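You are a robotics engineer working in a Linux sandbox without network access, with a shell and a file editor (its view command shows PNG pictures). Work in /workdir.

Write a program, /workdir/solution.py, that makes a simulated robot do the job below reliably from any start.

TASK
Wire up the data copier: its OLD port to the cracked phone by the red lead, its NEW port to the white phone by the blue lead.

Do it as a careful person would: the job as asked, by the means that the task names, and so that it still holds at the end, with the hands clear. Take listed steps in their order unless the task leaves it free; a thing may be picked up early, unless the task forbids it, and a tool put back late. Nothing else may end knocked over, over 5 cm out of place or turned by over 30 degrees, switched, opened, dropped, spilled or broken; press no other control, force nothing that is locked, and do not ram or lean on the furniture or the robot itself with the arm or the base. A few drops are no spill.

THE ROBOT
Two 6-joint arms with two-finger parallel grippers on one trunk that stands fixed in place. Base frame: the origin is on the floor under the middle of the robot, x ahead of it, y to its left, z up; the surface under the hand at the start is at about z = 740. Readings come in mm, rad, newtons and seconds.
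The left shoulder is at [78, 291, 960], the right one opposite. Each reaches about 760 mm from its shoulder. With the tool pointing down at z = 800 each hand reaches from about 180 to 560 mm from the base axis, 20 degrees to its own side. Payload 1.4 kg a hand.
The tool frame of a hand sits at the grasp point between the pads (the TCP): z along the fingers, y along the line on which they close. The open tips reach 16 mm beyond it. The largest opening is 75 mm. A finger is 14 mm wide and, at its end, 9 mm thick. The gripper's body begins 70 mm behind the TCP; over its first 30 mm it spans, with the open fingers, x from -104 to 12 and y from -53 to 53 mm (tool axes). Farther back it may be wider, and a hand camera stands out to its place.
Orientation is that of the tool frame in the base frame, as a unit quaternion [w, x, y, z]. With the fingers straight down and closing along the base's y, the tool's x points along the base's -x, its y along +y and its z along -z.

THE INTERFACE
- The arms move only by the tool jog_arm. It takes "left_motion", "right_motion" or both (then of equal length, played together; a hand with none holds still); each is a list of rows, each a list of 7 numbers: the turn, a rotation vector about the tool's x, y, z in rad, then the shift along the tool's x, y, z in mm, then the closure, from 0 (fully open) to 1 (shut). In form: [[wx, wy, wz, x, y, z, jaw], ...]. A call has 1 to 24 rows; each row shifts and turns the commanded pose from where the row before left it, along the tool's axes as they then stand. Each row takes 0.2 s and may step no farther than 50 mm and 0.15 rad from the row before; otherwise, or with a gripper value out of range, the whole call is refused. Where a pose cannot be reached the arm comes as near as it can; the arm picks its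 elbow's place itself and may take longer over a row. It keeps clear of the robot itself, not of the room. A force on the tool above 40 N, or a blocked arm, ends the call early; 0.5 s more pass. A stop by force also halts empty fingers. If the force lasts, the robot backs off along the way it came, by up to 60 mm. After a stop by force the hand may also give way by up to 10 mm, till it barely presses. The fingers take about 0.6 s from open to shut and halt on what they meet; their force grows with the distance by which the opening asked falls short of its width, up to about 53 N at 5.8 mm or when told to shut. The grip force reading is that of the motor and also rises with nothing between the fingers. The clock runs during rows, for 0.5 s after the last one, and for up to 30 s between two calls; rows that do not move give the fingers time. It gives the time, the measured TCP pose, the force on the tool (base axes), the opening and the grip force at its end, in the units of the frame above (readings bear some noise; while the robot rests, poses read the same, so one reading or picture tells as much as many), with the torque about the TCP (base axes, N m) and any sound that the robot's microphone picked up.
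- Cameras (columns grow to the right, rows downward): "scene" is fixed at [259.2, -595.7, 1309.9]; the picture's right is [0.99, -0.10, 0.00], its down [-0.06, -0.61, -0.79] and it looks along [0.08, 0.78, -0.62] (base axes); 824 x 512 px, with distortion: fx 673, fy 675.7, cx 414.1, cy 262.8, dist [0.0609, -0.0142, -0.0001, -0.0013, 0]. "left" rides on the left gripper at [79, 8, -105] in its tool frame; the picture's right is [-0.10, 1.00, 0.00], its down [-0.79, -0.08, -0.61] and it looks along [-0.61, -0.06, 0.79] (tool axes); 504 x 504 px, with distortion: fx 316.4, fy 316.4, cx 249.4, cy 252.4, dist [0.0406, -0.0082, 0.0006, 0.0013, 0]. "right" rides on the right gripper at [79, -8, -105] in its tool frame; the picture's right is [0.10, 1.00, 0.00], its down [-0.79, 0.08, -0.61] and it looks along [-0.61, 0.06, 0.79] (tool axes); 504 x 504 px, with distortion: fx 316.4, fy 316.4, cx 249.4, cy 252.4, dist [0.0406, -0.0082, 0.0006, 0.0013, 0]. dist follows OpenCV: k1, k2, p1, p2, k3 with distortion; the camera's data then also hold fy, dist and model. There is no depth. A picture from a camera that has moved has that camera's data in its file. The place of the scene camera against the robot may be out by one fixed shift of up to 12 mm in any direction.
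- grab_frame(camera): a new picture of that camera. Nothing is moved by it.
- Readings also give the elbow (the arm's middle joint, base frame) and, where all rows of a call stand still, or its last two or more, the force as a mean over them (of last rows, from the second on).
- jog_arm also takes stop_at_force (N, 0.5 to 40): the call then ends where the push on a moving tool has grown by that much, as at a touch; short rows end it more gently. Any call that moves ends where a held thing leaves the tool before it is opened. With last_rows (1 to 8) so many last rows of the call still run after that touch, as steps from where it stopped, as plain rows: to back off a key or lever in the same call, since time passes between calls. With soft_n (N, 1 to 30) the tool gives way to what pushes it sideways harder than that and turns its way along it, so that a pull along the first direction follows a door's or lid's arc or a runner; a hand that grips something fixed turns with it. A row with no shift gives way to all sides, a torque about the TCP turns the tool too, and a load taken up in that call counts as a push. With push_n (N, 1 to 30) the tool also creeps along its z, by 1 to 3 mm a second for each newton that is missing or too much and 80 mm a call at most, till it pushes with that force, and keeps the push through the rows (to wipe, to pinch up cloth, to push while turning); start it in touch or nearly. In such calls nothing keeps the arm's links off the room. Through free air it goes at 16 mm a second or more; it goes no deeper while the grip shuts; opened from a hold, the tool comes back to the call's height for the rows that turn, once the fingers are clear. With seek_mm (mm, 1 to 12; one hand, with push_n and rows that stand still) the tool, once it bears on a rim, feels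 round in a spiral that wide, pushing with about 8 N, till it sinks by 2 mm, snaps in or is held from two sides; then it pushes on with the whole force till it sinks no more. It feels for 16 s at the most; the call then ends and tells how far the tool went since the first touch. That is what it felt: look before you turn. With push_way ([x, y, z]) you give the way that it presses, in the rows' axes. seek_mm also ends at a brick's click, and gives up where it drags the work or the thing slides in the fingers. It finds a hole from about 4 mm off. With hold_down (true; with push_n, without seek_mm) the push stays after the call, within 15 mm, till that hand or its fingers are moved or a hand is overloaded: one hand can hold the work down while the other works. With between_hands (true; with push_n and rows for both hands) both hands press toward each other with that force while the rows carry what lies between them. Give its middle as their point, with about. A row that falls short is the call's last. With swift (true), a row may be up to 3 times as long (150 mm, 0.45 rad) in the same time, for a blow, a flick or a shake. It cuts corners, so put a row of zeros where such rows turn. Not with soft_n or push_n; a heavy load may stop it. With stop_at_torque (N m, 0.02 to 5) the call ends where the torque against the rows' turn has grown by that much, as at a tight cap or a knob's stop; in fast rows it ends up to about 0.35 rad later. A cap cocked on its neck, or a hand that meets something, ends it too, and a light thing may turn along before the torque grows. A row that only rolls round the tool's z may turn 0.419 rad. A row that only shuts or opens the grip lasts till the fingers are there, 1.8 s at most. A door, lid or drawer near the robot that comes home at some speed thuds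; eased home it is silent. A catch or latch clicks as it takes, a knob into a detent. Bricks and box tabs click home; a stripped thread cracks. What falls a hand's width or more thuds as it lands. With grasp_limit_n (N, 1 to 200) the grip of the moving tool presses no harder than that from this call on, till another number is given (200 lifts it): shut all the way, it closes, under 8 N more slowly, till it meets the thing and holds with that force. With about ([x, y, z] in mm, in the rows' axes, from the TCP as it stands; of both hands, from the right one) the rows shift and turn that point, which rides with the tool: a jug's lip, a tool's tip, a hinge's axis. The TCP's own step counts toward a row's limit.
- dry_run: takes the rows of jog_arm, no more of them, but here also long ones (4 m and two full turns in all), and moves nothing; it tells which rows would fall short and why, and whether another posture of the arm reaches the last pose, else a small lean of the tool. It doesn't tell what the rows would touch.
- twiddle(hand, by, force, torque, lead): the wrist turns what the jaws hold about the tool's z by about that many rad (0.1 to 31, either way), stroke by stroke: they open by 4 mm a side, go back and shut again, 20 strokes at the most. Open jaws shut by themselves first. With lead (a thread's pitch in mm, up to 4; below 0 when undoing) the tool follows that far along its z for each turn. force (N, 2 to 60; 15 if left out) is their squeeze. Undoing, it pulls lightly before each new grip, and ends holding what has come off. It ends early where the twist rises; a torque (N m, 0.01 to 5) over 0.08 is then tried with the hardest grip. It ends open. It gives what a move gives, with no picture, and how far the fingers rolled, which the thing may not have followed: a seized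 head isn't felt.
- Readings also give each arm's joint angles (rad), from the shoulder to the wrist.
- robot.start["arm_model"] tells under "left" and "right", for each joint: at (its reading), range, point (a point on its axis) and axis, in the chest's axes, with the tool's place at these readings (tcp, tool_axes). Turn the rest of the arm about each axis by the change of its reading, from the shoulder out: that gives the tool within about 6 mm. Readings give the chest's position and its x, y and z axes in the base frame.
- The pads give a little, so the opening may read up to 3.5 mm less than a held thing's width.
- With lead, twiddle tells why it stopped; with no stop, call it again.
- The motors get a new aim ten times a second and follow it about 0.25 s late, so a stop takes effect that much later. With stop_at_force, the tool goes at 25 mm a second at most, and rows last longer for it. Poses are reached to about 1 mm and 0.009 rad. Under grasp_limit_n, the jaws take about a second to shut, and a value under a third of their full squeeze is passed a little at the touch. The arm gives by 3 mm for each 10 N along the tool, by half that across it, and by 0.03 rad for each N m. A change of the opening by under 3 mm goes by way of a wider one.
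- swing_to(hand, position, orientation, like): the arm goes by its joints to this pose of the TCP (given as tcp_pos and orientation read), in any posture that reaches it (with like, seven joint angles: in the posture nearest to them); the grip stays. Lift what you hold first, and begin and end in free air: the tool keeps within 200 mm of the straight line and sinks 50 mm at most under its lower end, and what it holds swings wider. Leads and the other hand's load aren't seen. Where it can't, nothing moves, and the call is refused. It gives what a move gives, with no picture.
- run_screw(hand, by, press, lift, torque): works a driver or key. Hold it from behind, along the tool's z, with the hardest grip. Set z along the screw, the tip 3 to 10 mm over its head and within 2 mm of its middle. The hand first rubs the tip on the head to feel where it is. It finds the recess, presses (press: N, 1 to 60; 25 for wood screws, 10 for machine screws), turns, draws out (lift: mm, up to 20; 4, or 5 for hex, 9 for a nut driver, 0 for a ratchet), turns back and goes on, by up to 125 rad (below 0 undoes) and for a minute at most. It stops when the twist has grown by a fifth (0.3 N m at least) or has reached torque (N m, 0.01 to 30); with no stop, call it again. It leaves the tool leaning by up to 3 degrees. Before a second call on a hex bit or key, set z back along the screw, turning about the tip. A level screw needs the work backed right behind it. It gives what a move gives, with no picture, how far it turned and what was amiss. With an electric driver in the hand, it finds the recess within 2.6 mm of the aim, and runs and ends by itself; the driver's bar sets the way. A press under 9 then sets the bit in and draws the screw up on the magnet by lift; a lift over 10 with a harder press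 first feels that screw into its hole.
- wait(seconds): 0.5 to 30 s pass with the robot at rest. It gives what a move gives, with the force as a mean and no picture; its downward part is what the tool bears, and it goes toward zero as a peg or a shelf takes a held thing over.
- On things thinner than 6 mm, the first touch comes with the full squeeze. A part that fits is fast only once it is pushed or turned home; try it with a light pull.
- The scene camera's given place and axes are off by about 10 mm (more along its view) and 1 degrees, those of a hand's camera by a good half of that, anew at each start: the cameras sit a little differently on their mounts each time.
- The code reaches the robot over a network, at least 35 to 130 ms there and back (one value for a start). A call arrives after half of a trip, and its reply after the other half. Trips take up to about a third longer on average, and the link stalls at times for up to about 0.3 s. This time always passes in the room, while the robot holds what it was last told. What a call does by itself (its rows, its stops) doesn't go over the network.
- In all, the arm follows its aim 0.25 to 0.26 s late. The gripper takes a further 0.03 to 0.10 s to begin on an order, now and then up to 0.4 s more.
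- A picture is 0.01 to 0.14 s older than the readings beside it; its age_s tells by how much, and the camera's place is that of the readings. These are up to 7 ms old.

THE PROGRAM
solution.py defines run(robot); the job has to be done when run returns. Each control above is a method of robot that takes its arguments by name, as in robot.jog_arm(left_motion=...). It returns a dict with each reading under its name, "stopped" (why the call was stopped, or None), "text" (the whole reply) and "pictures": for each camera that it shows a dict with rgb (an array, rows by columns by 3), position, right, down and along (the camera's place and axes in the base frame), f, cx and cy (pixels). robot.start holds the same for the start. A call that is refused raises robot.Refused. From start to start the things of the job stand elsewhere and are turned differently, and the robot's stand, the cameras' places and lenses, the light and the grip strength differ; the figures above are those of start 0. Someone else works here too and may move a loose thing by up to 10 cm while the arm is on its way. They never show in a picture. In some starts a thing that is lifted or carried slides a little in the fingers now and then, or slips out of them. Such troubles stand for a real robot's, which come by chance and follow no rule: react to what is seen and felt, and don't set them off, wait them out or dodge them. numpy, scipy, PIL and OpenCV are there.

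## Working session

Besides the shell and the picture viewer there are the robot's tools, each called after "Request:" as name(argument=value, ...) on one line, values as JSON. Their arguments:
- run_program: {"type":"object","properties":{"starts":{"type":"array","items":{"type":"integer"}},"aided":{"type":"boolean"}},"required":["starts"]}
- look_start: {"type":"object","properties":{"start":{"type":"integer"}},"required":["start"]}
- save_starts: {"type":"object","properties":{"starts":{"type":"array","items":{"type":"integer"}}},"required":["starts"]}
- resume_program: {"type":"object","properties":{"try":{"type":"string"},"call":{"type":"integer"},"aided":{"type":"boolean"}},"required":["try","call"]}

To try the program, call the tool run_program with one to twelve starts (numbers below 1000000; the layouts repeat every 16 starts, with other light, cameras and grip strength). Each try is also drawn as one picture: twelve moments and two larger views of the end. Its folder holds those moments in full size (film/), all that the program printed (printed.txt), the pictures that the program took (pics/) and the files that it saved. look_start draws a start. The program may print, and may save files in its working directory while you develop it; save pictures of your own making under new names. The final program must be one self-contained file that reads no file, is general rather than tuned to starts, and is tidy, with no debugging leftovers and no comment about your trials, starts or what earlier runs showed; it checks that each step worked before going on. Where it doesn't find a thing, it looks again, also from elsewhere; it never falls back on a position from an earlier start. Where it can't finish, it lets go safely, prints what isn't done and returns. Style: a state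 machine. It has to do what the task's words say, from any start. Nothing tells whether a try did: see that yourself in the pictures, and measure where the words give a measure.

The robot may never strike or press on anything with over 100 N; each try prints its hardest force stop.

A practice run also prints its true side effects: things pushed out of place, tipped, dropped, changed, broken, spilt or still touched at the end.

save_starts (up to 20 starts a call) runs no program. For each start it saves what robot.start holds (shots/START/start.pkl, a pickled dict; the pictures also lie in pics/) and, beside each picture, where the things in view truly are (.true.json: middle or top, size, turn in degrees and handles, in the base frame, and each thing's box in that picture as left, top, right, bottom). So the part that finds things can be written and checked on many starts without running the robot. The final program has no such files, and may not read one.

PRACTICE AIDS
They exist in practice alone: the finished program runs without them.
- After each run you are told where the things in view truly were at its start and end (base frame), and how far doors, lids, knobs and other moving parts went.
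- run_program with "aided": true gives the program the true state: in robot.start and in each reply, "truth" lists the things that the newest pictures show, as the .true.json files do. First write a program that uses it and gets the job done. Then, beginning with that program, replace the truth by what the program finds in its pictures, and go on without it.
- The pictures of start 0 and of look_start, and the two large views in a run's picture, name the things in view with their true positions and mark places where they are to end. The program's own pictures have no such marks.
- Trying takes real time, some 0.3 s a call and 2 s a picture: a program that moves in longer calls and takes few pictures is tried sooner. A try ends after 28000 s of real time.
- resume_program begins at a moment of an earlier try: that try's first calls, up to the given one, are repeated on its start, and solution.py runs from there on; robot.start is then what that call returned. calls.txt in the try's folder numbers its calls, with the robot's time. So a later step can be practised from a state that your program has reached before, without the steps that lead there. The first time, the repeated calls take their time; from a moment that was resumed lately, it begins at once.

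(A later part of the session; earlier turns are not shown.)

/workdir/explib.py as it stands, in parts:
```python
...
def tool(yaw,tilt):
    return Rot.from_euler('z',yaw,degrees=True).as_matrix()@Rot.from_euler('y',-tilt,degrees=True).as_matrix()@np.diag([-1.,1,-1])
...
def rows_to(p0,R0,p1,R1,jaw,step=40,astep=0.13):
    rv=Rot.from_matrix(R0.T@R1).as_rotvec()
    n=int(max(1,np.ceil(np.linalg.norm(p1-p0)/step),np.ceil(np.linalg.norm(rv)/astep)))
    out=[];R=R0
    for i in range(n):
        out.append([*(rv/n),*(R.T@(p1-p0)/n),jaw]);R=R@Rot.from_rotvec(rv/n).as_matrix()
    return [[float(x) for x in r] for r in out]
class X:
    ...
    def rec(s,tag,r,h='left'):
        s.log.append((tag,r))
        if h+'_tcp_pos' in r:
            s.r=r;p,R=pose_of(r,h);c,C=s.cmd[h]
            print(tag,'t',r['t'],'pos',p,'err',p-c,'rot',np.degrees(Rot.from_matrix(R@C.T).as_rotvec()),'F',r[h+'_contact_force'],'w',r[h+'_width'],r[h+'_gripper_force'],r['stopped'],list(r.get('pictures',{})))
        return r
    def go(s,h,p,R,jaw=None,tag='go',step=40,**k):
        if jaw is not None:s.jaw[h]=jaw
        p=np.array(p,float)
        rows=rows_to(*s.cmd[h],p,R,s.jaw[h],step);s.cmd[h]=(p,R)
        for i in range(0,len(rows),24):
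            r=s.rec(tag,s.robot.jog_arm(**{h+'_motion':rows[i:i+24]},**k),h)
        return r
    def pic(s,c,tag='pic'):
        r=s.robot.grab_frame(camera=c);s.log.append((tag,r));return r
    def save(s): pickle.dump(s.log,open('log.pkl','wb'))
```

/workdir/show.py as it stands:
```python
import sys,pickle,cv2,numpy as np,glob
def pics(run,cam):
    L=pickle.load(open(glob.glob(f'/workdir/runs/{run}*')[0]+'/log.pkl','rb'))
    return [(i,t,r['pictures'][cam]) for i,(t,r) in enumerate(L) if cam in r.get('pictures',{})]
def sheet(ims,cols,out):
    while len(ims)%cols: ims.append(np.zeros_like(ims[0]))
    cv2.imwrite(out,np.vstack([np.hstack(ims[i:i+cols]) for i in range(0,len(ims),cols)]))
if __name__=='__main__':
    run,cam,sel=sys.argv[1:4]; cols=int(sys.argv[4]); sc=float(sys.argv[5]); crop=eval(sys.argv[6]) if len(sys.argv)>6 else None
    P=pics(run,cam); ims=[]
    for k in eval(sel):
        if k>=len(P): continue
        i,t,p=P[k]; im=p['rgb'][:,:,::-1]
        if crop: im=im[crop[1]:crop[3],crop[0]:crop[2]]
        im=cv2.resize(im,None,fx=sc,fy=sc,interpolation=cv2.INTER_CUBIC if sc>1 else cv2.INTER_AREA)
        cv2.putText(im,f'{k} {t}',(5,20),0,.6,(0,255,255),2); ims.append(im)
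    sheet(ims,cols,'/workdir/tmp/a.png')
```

View /workdir/tmp/a.png

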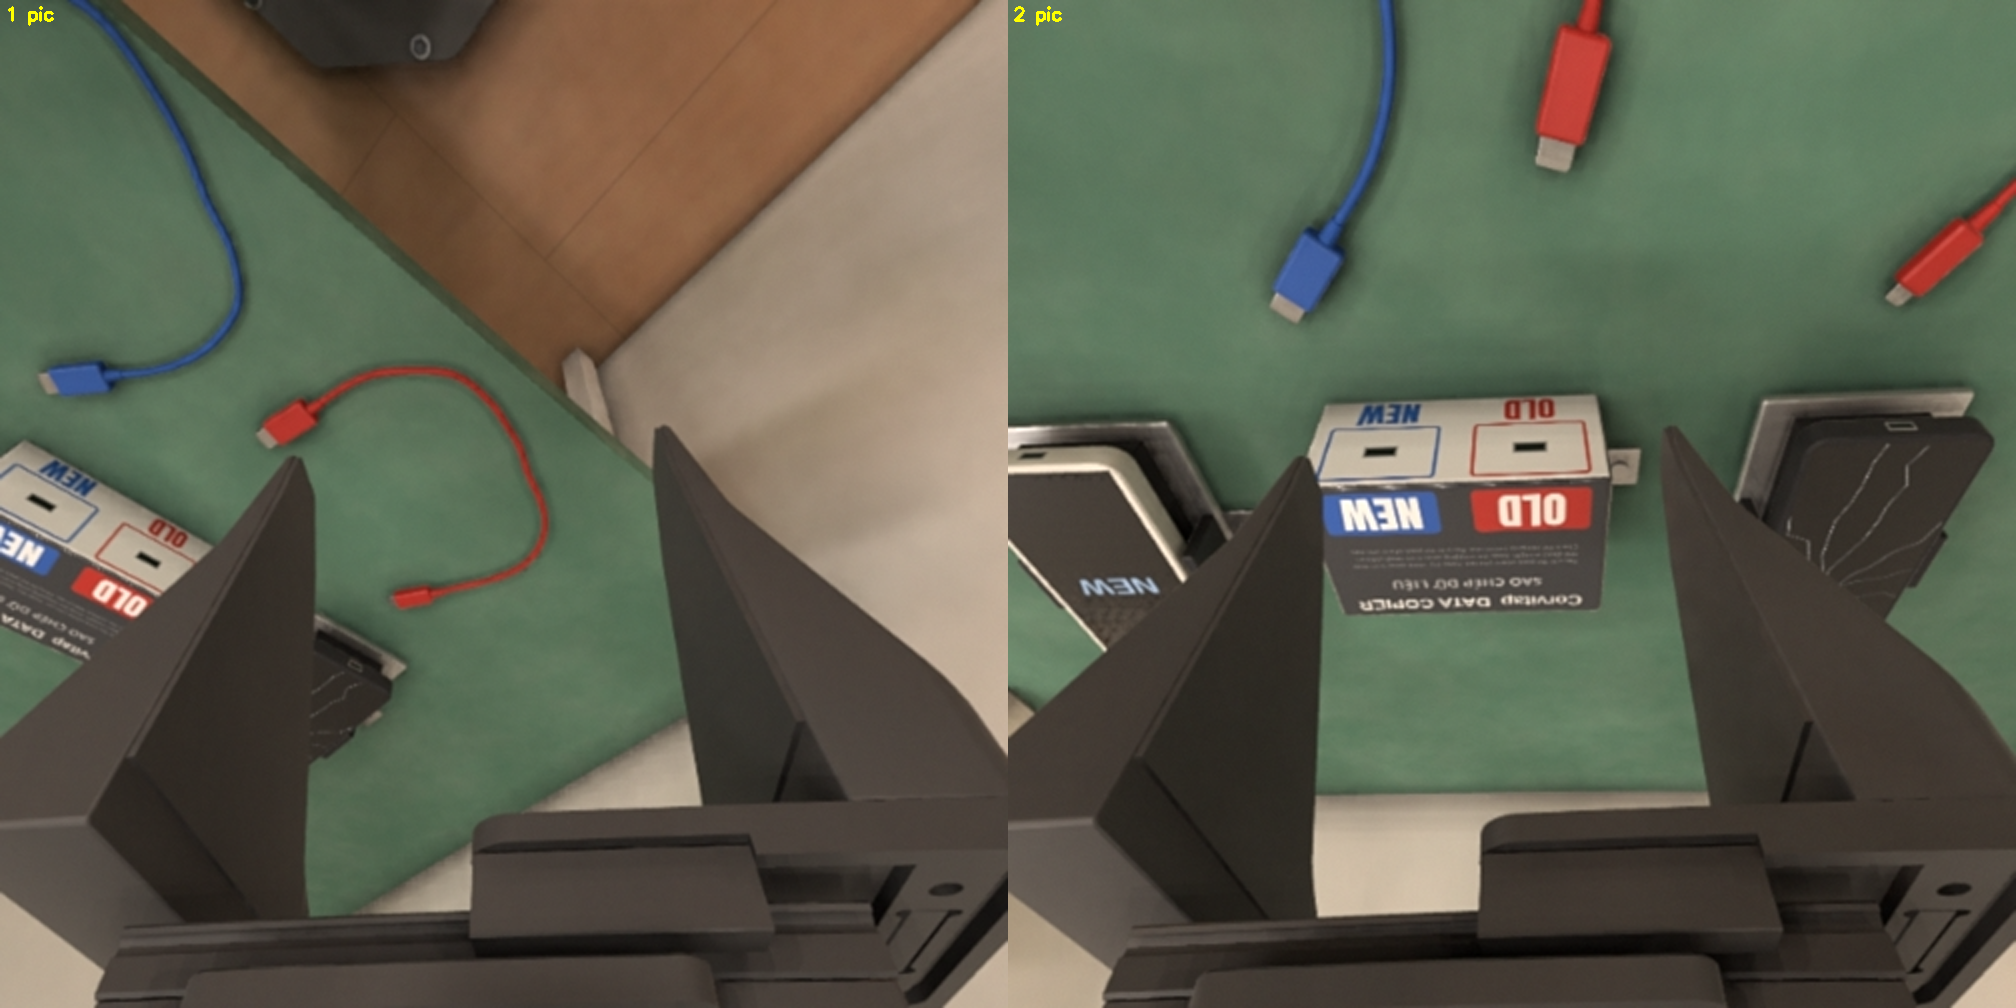

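```bash
cd /workdir; cat explib.py > solution.py; cat >> solution.py <<'E'
CAM=np.array([79,8,-105.])
def look(target,yaw,tilt,dist,up=14):
    R=tool(yaw,tilt); a=np.radians(37.7-up)
    d=np.array([-np.sin(a),-0.06,np.cos(a)])
    return np.array(target)-R@(CAM+d*dist),R
def run(robot):
    x=X(robot)
    try:
        x.go('right',[200,-560,1050],tool(-45,0))
        x.pic('scene')
        def view(tag,*a,**k):
            p,R=look(*a,**k)
            rows=rows_to(*x.cmd['left'],p,R,0,step=100,astep=.3)
            d=robot.dry_run(left_motion=rows)
            if 'every row' not in d['text']: print(tag,a,'skip',d['text'][:150]);return
            x.go('left',p,R,tag=tag); x.pic('left',tag)
        for y,t,d in [(-45,0,380),(-45,-10,380),(-20,0,380),(-70,0,380),(-45,20,380)]:
            view('over',[430,-70,740],y,t,d)
        for name,T in [('cop',[455,-88,770]),('old',[590,40,765]),('new',[320,-220,765])]:
            for y,t,d in [(-45,0,260),(-10,10,250),(-45,20,240),(-85,10,250),(-75,35,260),(-45,40,260),(-15,35,260),(-45,-15,250),(-120,0,250),(20,0,250)]:
                view(name,T,y,t,d,up=10)
        for name,T in [('wred',[395,28,744]),('sred',[539,83,744]),('wblue',[362,-83,744])]:
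            for y,t,d in [(-60,0,230),(-60,0,165),(-60,25,165),(-20,15,165),(-100,15,165)]:
                view(name,T,y,t,d)
        x.go('left',[400,0,950],tool(-45,20))
        x.go('left',[450,0,950],tool(-45,75))
        for j in [0,.25,.5,.65,.77,.83,1,0]:
            x.go('left',[450,0,950],tool(-45,75),jaw=j);x.rec('w',robot.wait(seconds=1));x.pic('left','jaw')
        x.go('left',[400,0,950],tool(-45,20))
    finally: x.save()
E
```

```text
(no output)
```

Request:
run_program(starts=[0], aided=true)

```text
start 0: the program ran to its end; ended at 87 s after 129 calls; force stops 0; side effects: none; picture: runs/003_start0/film.png
truly, at the start (base frame, mm): red data lead middle [439.0, 135.0, 742.0]; wide red plug middle [395.0, 28.0, 744.0], turned -151.0 degrees; small red plug middle [539.0, 83.0, 744.0], turned -169.0 degrees; blue data lead middle [267.0, -18.0, 742.0]; wide blue plug middle [362.0, -83.0, 744.0], turned -176.0 degrees; small blue plug middle [211.0, -116.0, 744.0], turned -158.0 degrees; mailer left inner wall middle [164.0, -267.0, 741.0], turned to 0.0 degrees (shut 90.0, open 0.0)
truly, at the end (base frame, mm): mailer left lid wing middle [224.0, -457.0, 741.0], turned to 0.0 degrees (shut 90.0, open 0.0); mailer lid middle [146.0, -535.0, 741.0], turned to -0.0 degrees (shut 90.0, open 0.0); mailer tuck flap middle [205.0, -594.0, 741.0], turned to -0.0 degrees (shut 90.0, open 0.0); mailer leaflet middle [278.0, -738.0, 873.0], turned -135.0 degrees; mailer right lid wing middle [67.0, -614.0, 741.0], turned to 0.0 degrees (shut 90.0, open 0.0)
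truly, parts that move: mailer left inner wall turns from 90 (shut) to 0 (open) degrees: 0 at the start, 0 to 0 on the way, 0 at the end; mailer left lid wing turns from 90 (shut) to 0 (open) degrees: 0 at the start, 0 to 0 on the way, 0 at the end; mailer lid turns from 90 (shut) to 0 (open) degrees: -0 at the start, -0 to -0 on the way, -0 at the end; mailer left back ear turns from 90 (shut) to 0 (open) degrees: 0 at the start, 0 to 0 on the way, 0 at the end; mailer tuck flap turns from 90 (shut) to 0 (open) degrees: -0 at the start, -0 to -0 on the way, -0 at the end; mailer back wall turns from 90 (shut) to 0 (open) degrees: -0 at the start, -0 to -0 on the way, -0 at the end; mailer left outer wall turns from 90 (shut) to 0 (open) degrees: -0 at the start, -0 to -0 on the way, -0 at the end; mailer right lid wing turns from 90 (shut) to 0 (open) degrees: 0 at the start, 0 to 0 on the way, 0 at the end
-2.4, -0.9] w 75.0 0.1 None []
wblue t 53.2 pos [362.6 -83.2 790.6] err [-0.35 -1.88 -1.2 ] rot [-0.23 -0.02 -0.36] F [-1.1, 2.0, 1.0] w 75.0 0.1 None []
wblue t 56.3 pos [362.3 -85.4 788.1] err [-1.52 -1.76 -3.7 ] rot [ 0.05 -0.26 -0.03] F [3.9, -4.8, -0.3] w 75.0 0.1 None []
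go t 58.5 pos [395.   -3.8 941.4] err [-5.  -3.8 -8.6] rot [ 0.34  0.53 -0.35] F [-2.2, 1.5, -1.1] w 75.0 0.0 None []
go t 60.7 pos [449.   -2.8 949.3] err [-1.  -2.8 -0.7] rot [ 0.06 -0.45  0.3 ] F [-0.6, 0.0, 1.6] w 75.0 0.1 None []
go t 62.2 pos [449.1  -1.7 949.6] err [-0.9 -1.7 -0.4] rot [ 0.08 -0.36  0.13] F [0.4, 0.2, 0.9] w 75.0 0.0 None []
w t 63.8 pos [448.5  -1.5 949. ] err [-1.5 -1.5 -1. ] rot [ 0.24 -0.25  0.35] F [0.3, 0.5, 0.3] w 75.0 0.1 None []
go t 65.5 pos [448.6  -1.1 949.2] err [-1.4 -1.1 -0.8] rot [ 0.21 -0.22 -0.01] F [-1.4, 0.4, -0.3] w 56.1 0.0 None []
w t 67.1 pos [448.6  -1.1 949.1] err [-1.4 -1.1 -0.9] rot [ 0.21 -0.22 -0.01] F [-0.4, 0.5, 1.2] w 56.1 0.0 None []
go t 68.9 pos [450.5  -1.9 948.9] err [ 0.5 -1.9 -1.1] rot [ 0.21 -0.22 -0.01] F [-0.6, 1.0, -0.2] w 37.8 0.0 None []
w t 70.5 pos [450.6  -1.9 948.8] err [ 0.6 -1.9 -1.2] rot [ 0.21 -0.22 -0.01] F [-0.2, 0.2, -0.6] w 37.8 0.1 None []
go t 71.5 pos [450.6  -2.  948.9] err [ 0.6 -2.  -1.1] rot [ 0.22 -0.12 -0.18] F [-1.3, 0.3, 0.5] w 26.1 0.0 None []
w t 73.0 pos [450.7  -2.  948.9] err [ 0.7 -2.  -1.1] rot [ 0.22 -0.12 -0.18] F [0.2, -0.5, -0.3] w 26.1 0.0 None []
go t 74.6 pos [450.7  -2.1 948.9] err [ 0.7 -2.1 -1.1] rot [ 0.22 -0.12 -0.18] F [-1.0, 0.4, 0.4] w 17.0 0.1 None []
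w t 76.2 pos [450.7  -2.1 948.9] err [ 0.7 -2.1 -1.1] rot [ 0.22 -0.12 -0.18] F [-0.4, 0.2, 1.1] w 17.0 0.0 None []
go t 77.2 pos [450.7  -2.1 948.9] err [ 0.7 -2.1 -1.1] rot [ 0.22 -0.12 -0.18] F [-1.2, 1.2, 0.8] w 13.1 0.0 None []
w t 78.8 pos [450.7  -2.1 948.9] err [ 0.7 -2.1 -1.1] rot [ 0.22 -0.12 -0.18] F [-1.3, 1.3, -0.1] w 13.1 0.0 None []
go t 79.8 pos [450.7  -2.1 948.9] err [ 0.7 -2.1 -1.1] rot [ 0.22 -0.12 -0.18] F [0.9, -0.3, 0.7] w 0.0 40.7 None []
w t 81.4 pos [450.8  -2.1 948.9] err [ 0.8 -2.1 -1.1] rot [ 0.22 -0.12 -0.18] F [-2.2, 0.4, -0.7] w 0.0 41.3 None []
go t 82.8 pos [451.   -2.1 949. ] err [ 1.  -2.1 -1. ] rot [ 0.24 -0.15  0.03] F [-0.2, -0.4, 0.1] w 74.9 0.0 None []
w t 84.4 pos [451.   -2.1 948.9] err [ 1.  -2.1 -1.1] rot [ 0.24 -0.15  0.03] F [0.3, 0.7, -0.8] w 74.9 0.0 None []
go t 86.6 pos [400.8  -1.1 948.7] err [ 0.8 -1.1 -1.3] rot [-0.42 -0.03 -0.21] F [-4.6, 4.5, -2.3] w 74.9 0.0 None []
```

```bash
cd /workdir; grep skip runs/003_start0/printed.txt | cut -c1-170; python3 show.py 003 left "range(1,49)" 8 0.5
```

```text
over ([430, -70, 740], -45, 0, 380) skip left hand would fall short: row 2, 3 (row 2: joint 4 at its end (1 is at the shoulder); short by 7.0 mm and 0.035 rad; no clear p
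over ([430, -70, 740], -45, -10, 380) skip left hand would fall short: row 2, 3 (row 2: joint 4 at its end (1 is at the shoulder); short by 70.0 mm and 0.262 rad; no clea
over ([430, -70, 740], -20, 0, 380) skip left hand would fall short: row 2 (row 2: joint 4 at its end (1 is at the shoulder); short by 65.0 mm and 0.122 rad; no clear pos
over ([430, -70, 740], -70, 0, 380) skip left hand would fall short: row 3, 4, 5 (row 3: joint 4 at its end (1 is at the shoulder); short by 5.0 mm and 0.017 rad; no clea
cop ([455, -88, 770], -45, 0, 260) skip left hand would fall short: row 2 (row 2: joint 4 at its end (1 is at the shoulder); short by 39.0 mm and 0.087 rad; no clear post
cop ([455, -88, 770], -85, 10, 250) skip left hand would fall short: row 3 (row 3: joint 4 at its end (1 is at the shoulder); short by 8.0 mm and 0.105 rad; no clear post
cop ([455, -88, 770], -45, -15, 250) skip left hand would fall short: row 3, 4 (row 3: the arm can't take that pose from this posture; short by 27.0 mm and 0.244 rad; no 
cop ([455, -88, 770], -120, 0, 250) skip left hand would fall short: row 6, 7 (row 6: the arm can't take that pose from this posture; short by 17.0 mm and 0.244 rad; no c
cop ([455, -88, 770], 20, 0, 250) skip left hand would fall short: row 3 (row 3: joint 4 at its end (1 is at the shoulder); short by 22.0 mm and 0.209 rad; no clear postu
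old ([590, 40, 765], -45, 0, 260) skip left hand would fall short: row 3 (row 3: the arm can't take that pose from this posture; short by 78.0 mm and 0.262 rad; no clear 
old ([590, 40, 765], -10, 10, 250) skip left hand would fall short: row 3 (row 3: the arm can't take that pose from this posture; short by 24.0 mm and 0.052 rad; no clear
old ([590, 40, 765], -85, 10, 250) skip left hand would fall short: row 2, 3 (row 2: the arm can't take that pose from this posture; short by 20.0 mm and 0.262 rad; no cl
old ([590, 40, 765], -45, -15, 250) skip left hand would fall short: row 2, 3, 4 (row 2: the arm can't take that pose from this posture; short by 10.0 mm and 0.087 rad; n
old ([590, 40, 765], -120, 0, 250) skip left hand would fall short: row 5, 6, 7 (row 5: the arm can't take that pose from this posture; short by 18.0 mm and 0.244 rad; no
old ([590, 40, 765], 20, 0, 250) skip left hand would fall short: row 2, 3 (row 2: the arm can't take that pose from this posture; short by 6.0 mm and 0.052 rad; no clear
new ([320, -220, 765], -45, 0, 260) skip left hand would fall short: row 3, 4 (row 3: the arm can't take that pose from this posture; short by 10.0 mm and 0.017 rad; no c
new ([320, -220, 765], -10, 10, 250) skip left hand would fall short: row 4 (row 4: joint 4 at its end (1 is at the shoulder); short by 51.0 mm and 0.052 rad; no clear po
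new ([320, -220, 765], -85, 10, 250) skip left hand would fall short: row 3 (row 3: the arm can't take that pose from this posture; short by 15.0 mm and 0.227 rad; no cle
new ([320, -220, 765], -45, 40, 260) skip left hand would fall short: row 2 (row 2: the arm would meet the robot's body; short by 9.0 mm and 0.087 rad; no clear posture r
new ([320, -220, 765], -45, -15, 250) skip left hand would fall short: row 2, 3, 4 (row 2: the arm can't take that pose from this posture; short by 17.0 mm and 0.14 rad; 
new ([320, -220, 765], -120, 0, 250) skip left hand would fall short: row 5, 6, 7 (row 5: the arm can't take that pose from this posture; short by 19.0 mm and 0.279 rad; 
new ([320, -220, 765], 20, 0, 250) skip left hand would fall short: row 2, 3 (row 2: the arm can't take that pose from this posture; short by 17.0 mm and 0.157 rad; no cl
sred ([539, 83, 744], -60, 0, 230) skip left hand would fall short: row 3 (row 3: joint 4 at its end (1 is at the shoulder); short by 34.0 mm and 0.157 rad; no clear post
sred ([539, 83, 744], -60, 0, 165) skip left hand would fall short: row 3 (row 3: the arm can't take that pose from this posture; short by 40.0 mm and 0.192 rad; no clear
wblue ([362, -83, 744], -60, 0, 165) skip left hand would fall short: row 1 (row 1: joint 4 at its end (1 is at the shoulder); short by 42.0 mm and 0.0 rad; no clear post
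```

View /workdir/tmp/a.png

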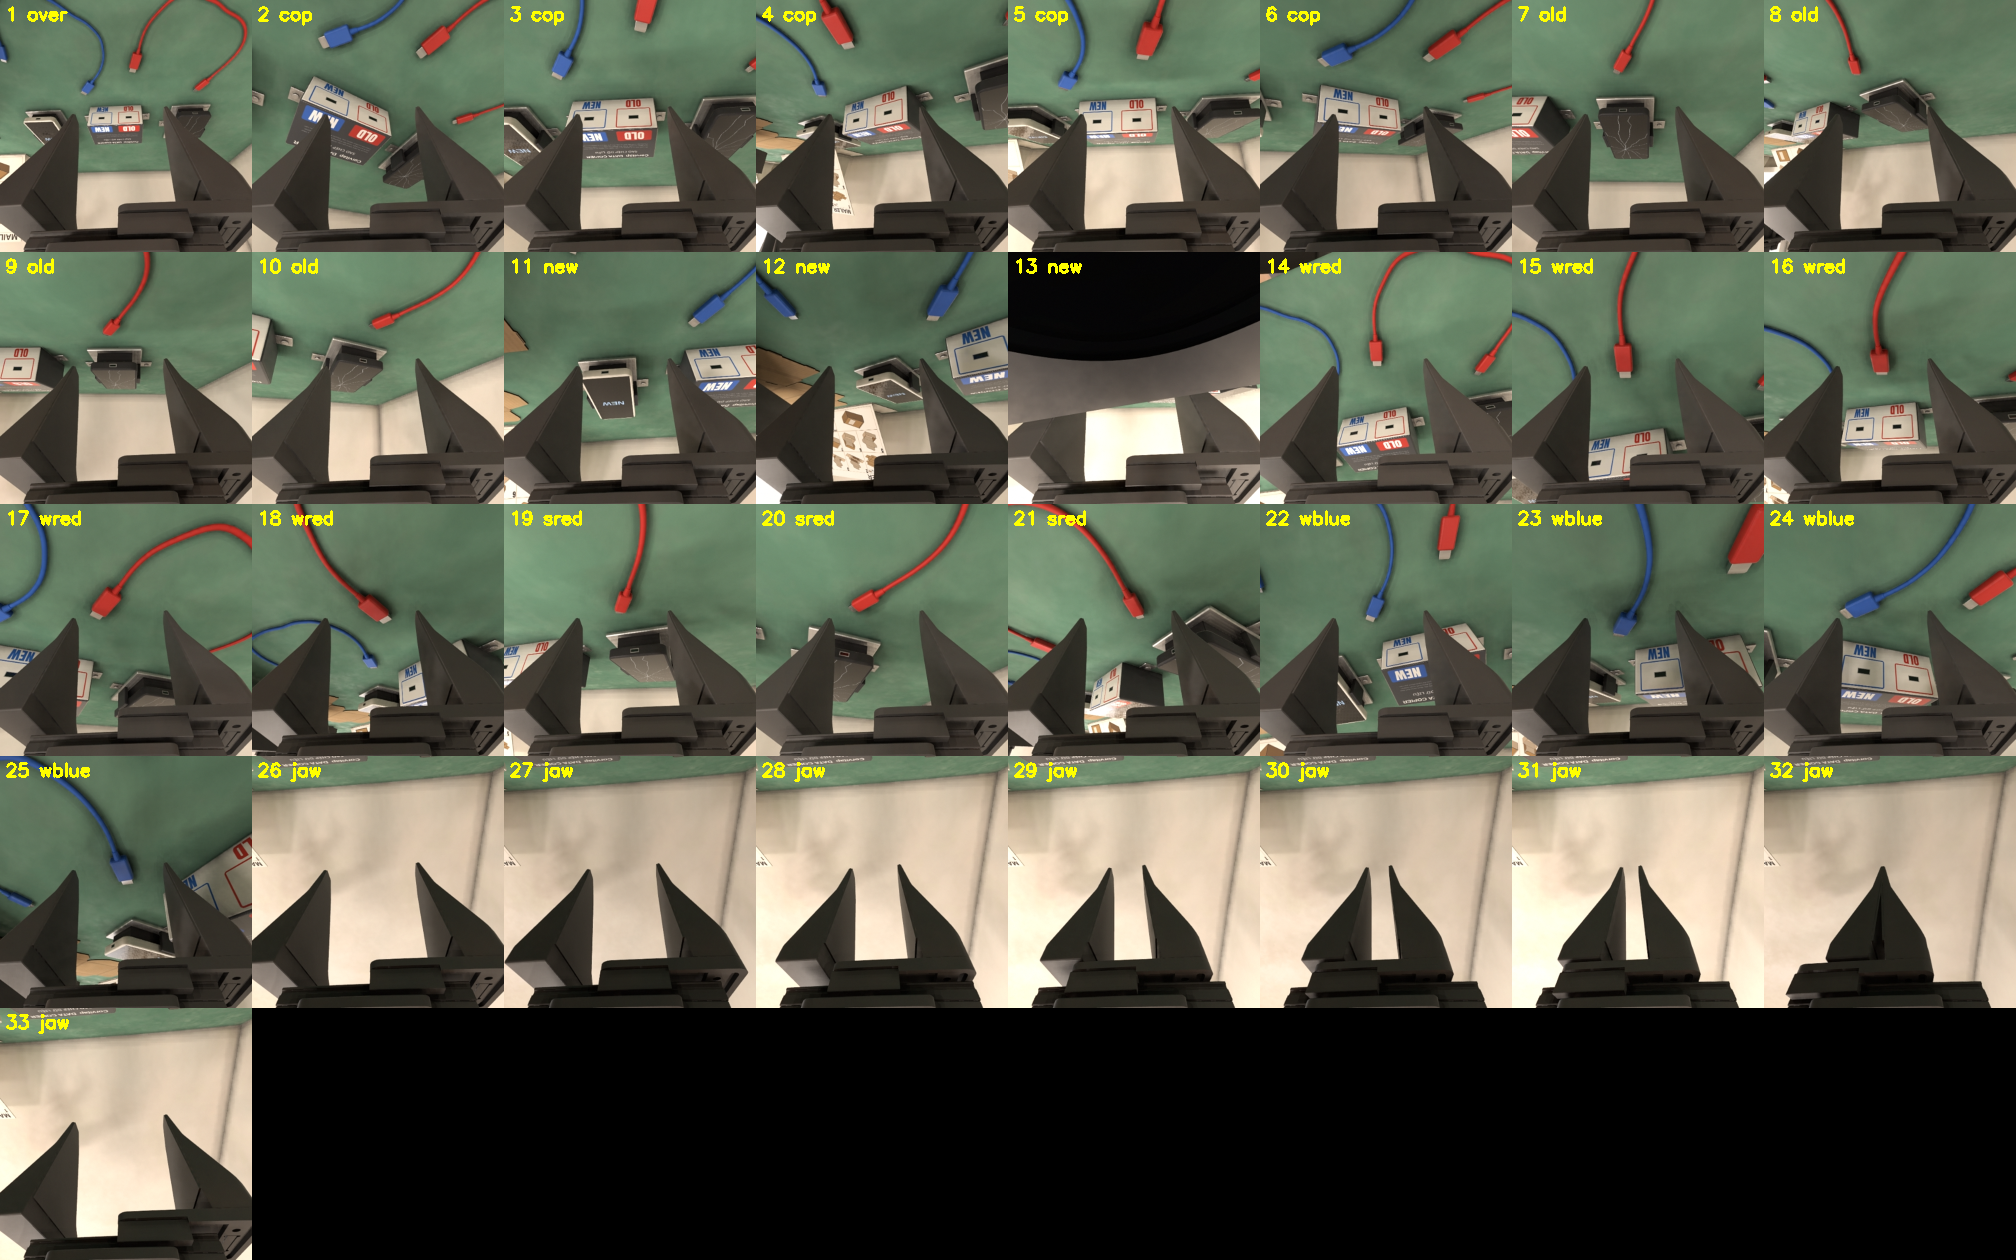

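```bash
cd /workdir; cat > crops.py <<'E'
import sys,cv2,numpy as np
from show import pics,sheet
def crops(items,w,h,sc,cols,cam='left'):
    ims=[];C={}
    for run,k,x,y in items:
        if run not in C: C[run]=pics(run,cam)
        im=C[run][k][2]['rgb'][:,:,::-1]
        im=cv2.copyMakeBorder(im,0,h,0,w,0)[y:y+h,x:x+w]
        im=(255*(im/255.)**0.75).astype(np.uint8)
        im=cv2.resize(im,None,fx=sc,fy=sc,interpolation=cv2.INTER_CUBIC)
        cv2.putText(im,f'{run}:{k} @{x},{y}',(5,18),0,.55,(0,255,255),1);ims.append(im)
    sheet(ims,cols,'/workdir/tmp/a.png')
if __name__=='__main__': crops(eval(sys.argv[1]),*map(int,sys.argv[2:6]))
E
python3 crops.py "[('003',7,150,180),('003',8,180,140),('003',10,110,150),('003',11,135,200),('003',12,160,180),('003',19,185,240),('003',15,150,120),('003',17,140,120),('003',20,160,120)]" 160 140 4 3
```

```text
(no output)
```

View /workdir/tmp/a.png

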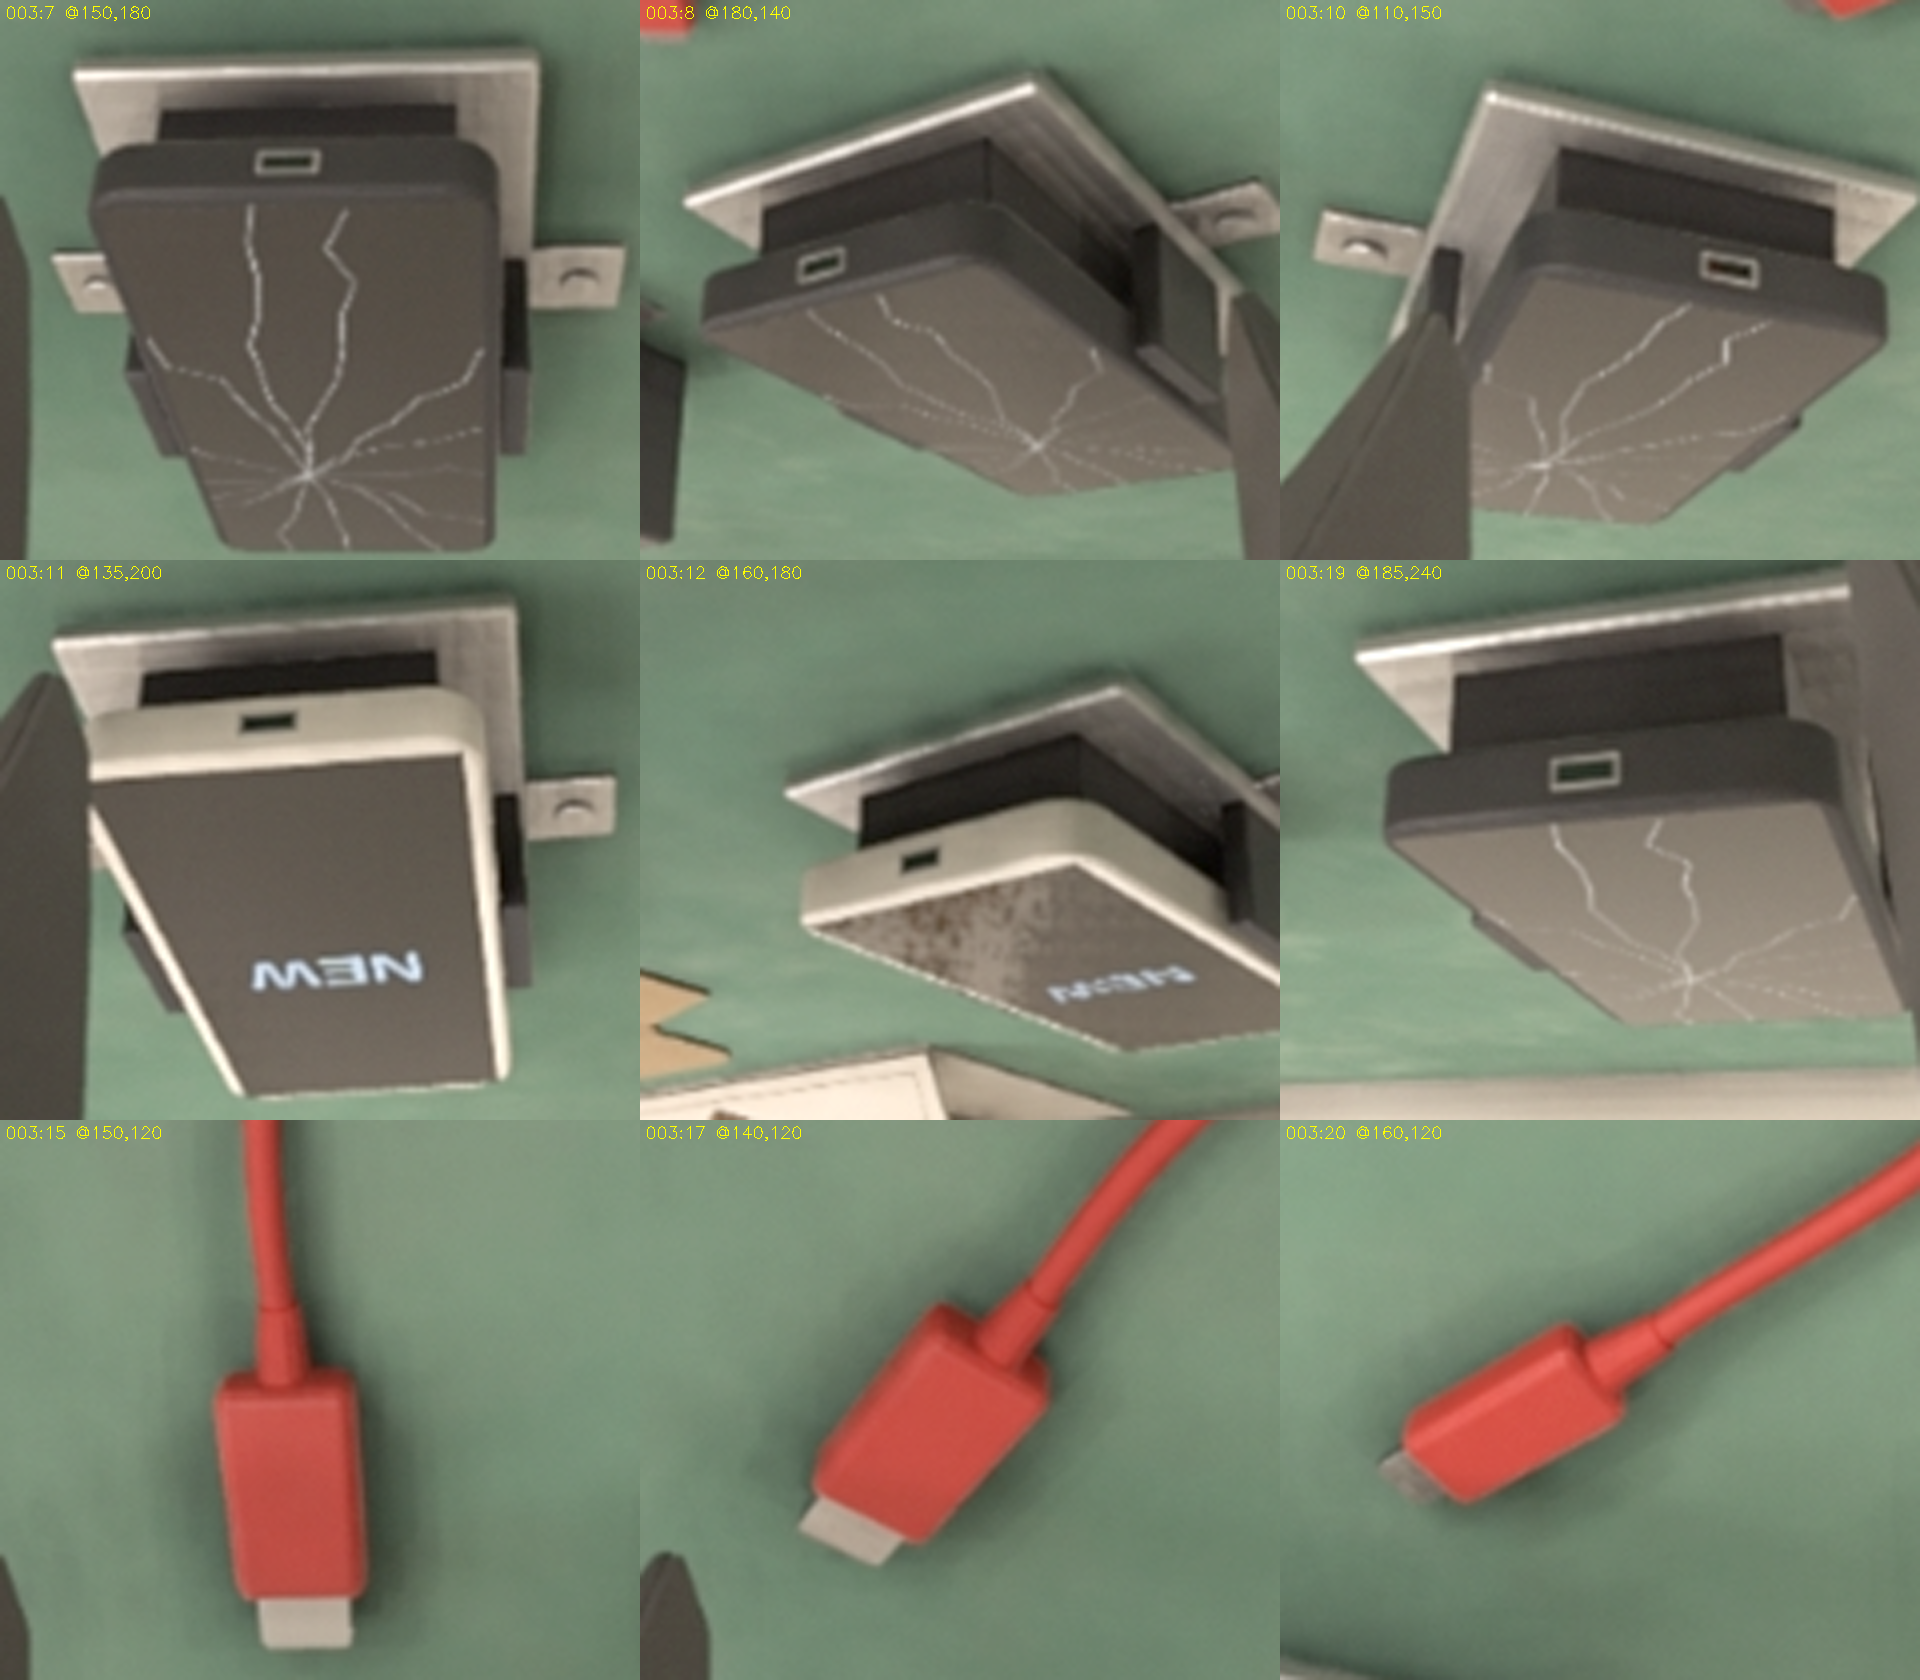

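```bash
cd /workdir; python3 crops.py "[('003',26,0,200),('003',31,0,200)]" 504 304 3 1; python3 -c "
import cv2
im=cv2.imread('/workdir/tmp/a.png'); im=(255*(im/255.)**0.6).astype('uint8'); cv2.imwrite('/workdir/tmp/a.png',im)"
```

```text
(no output)
```

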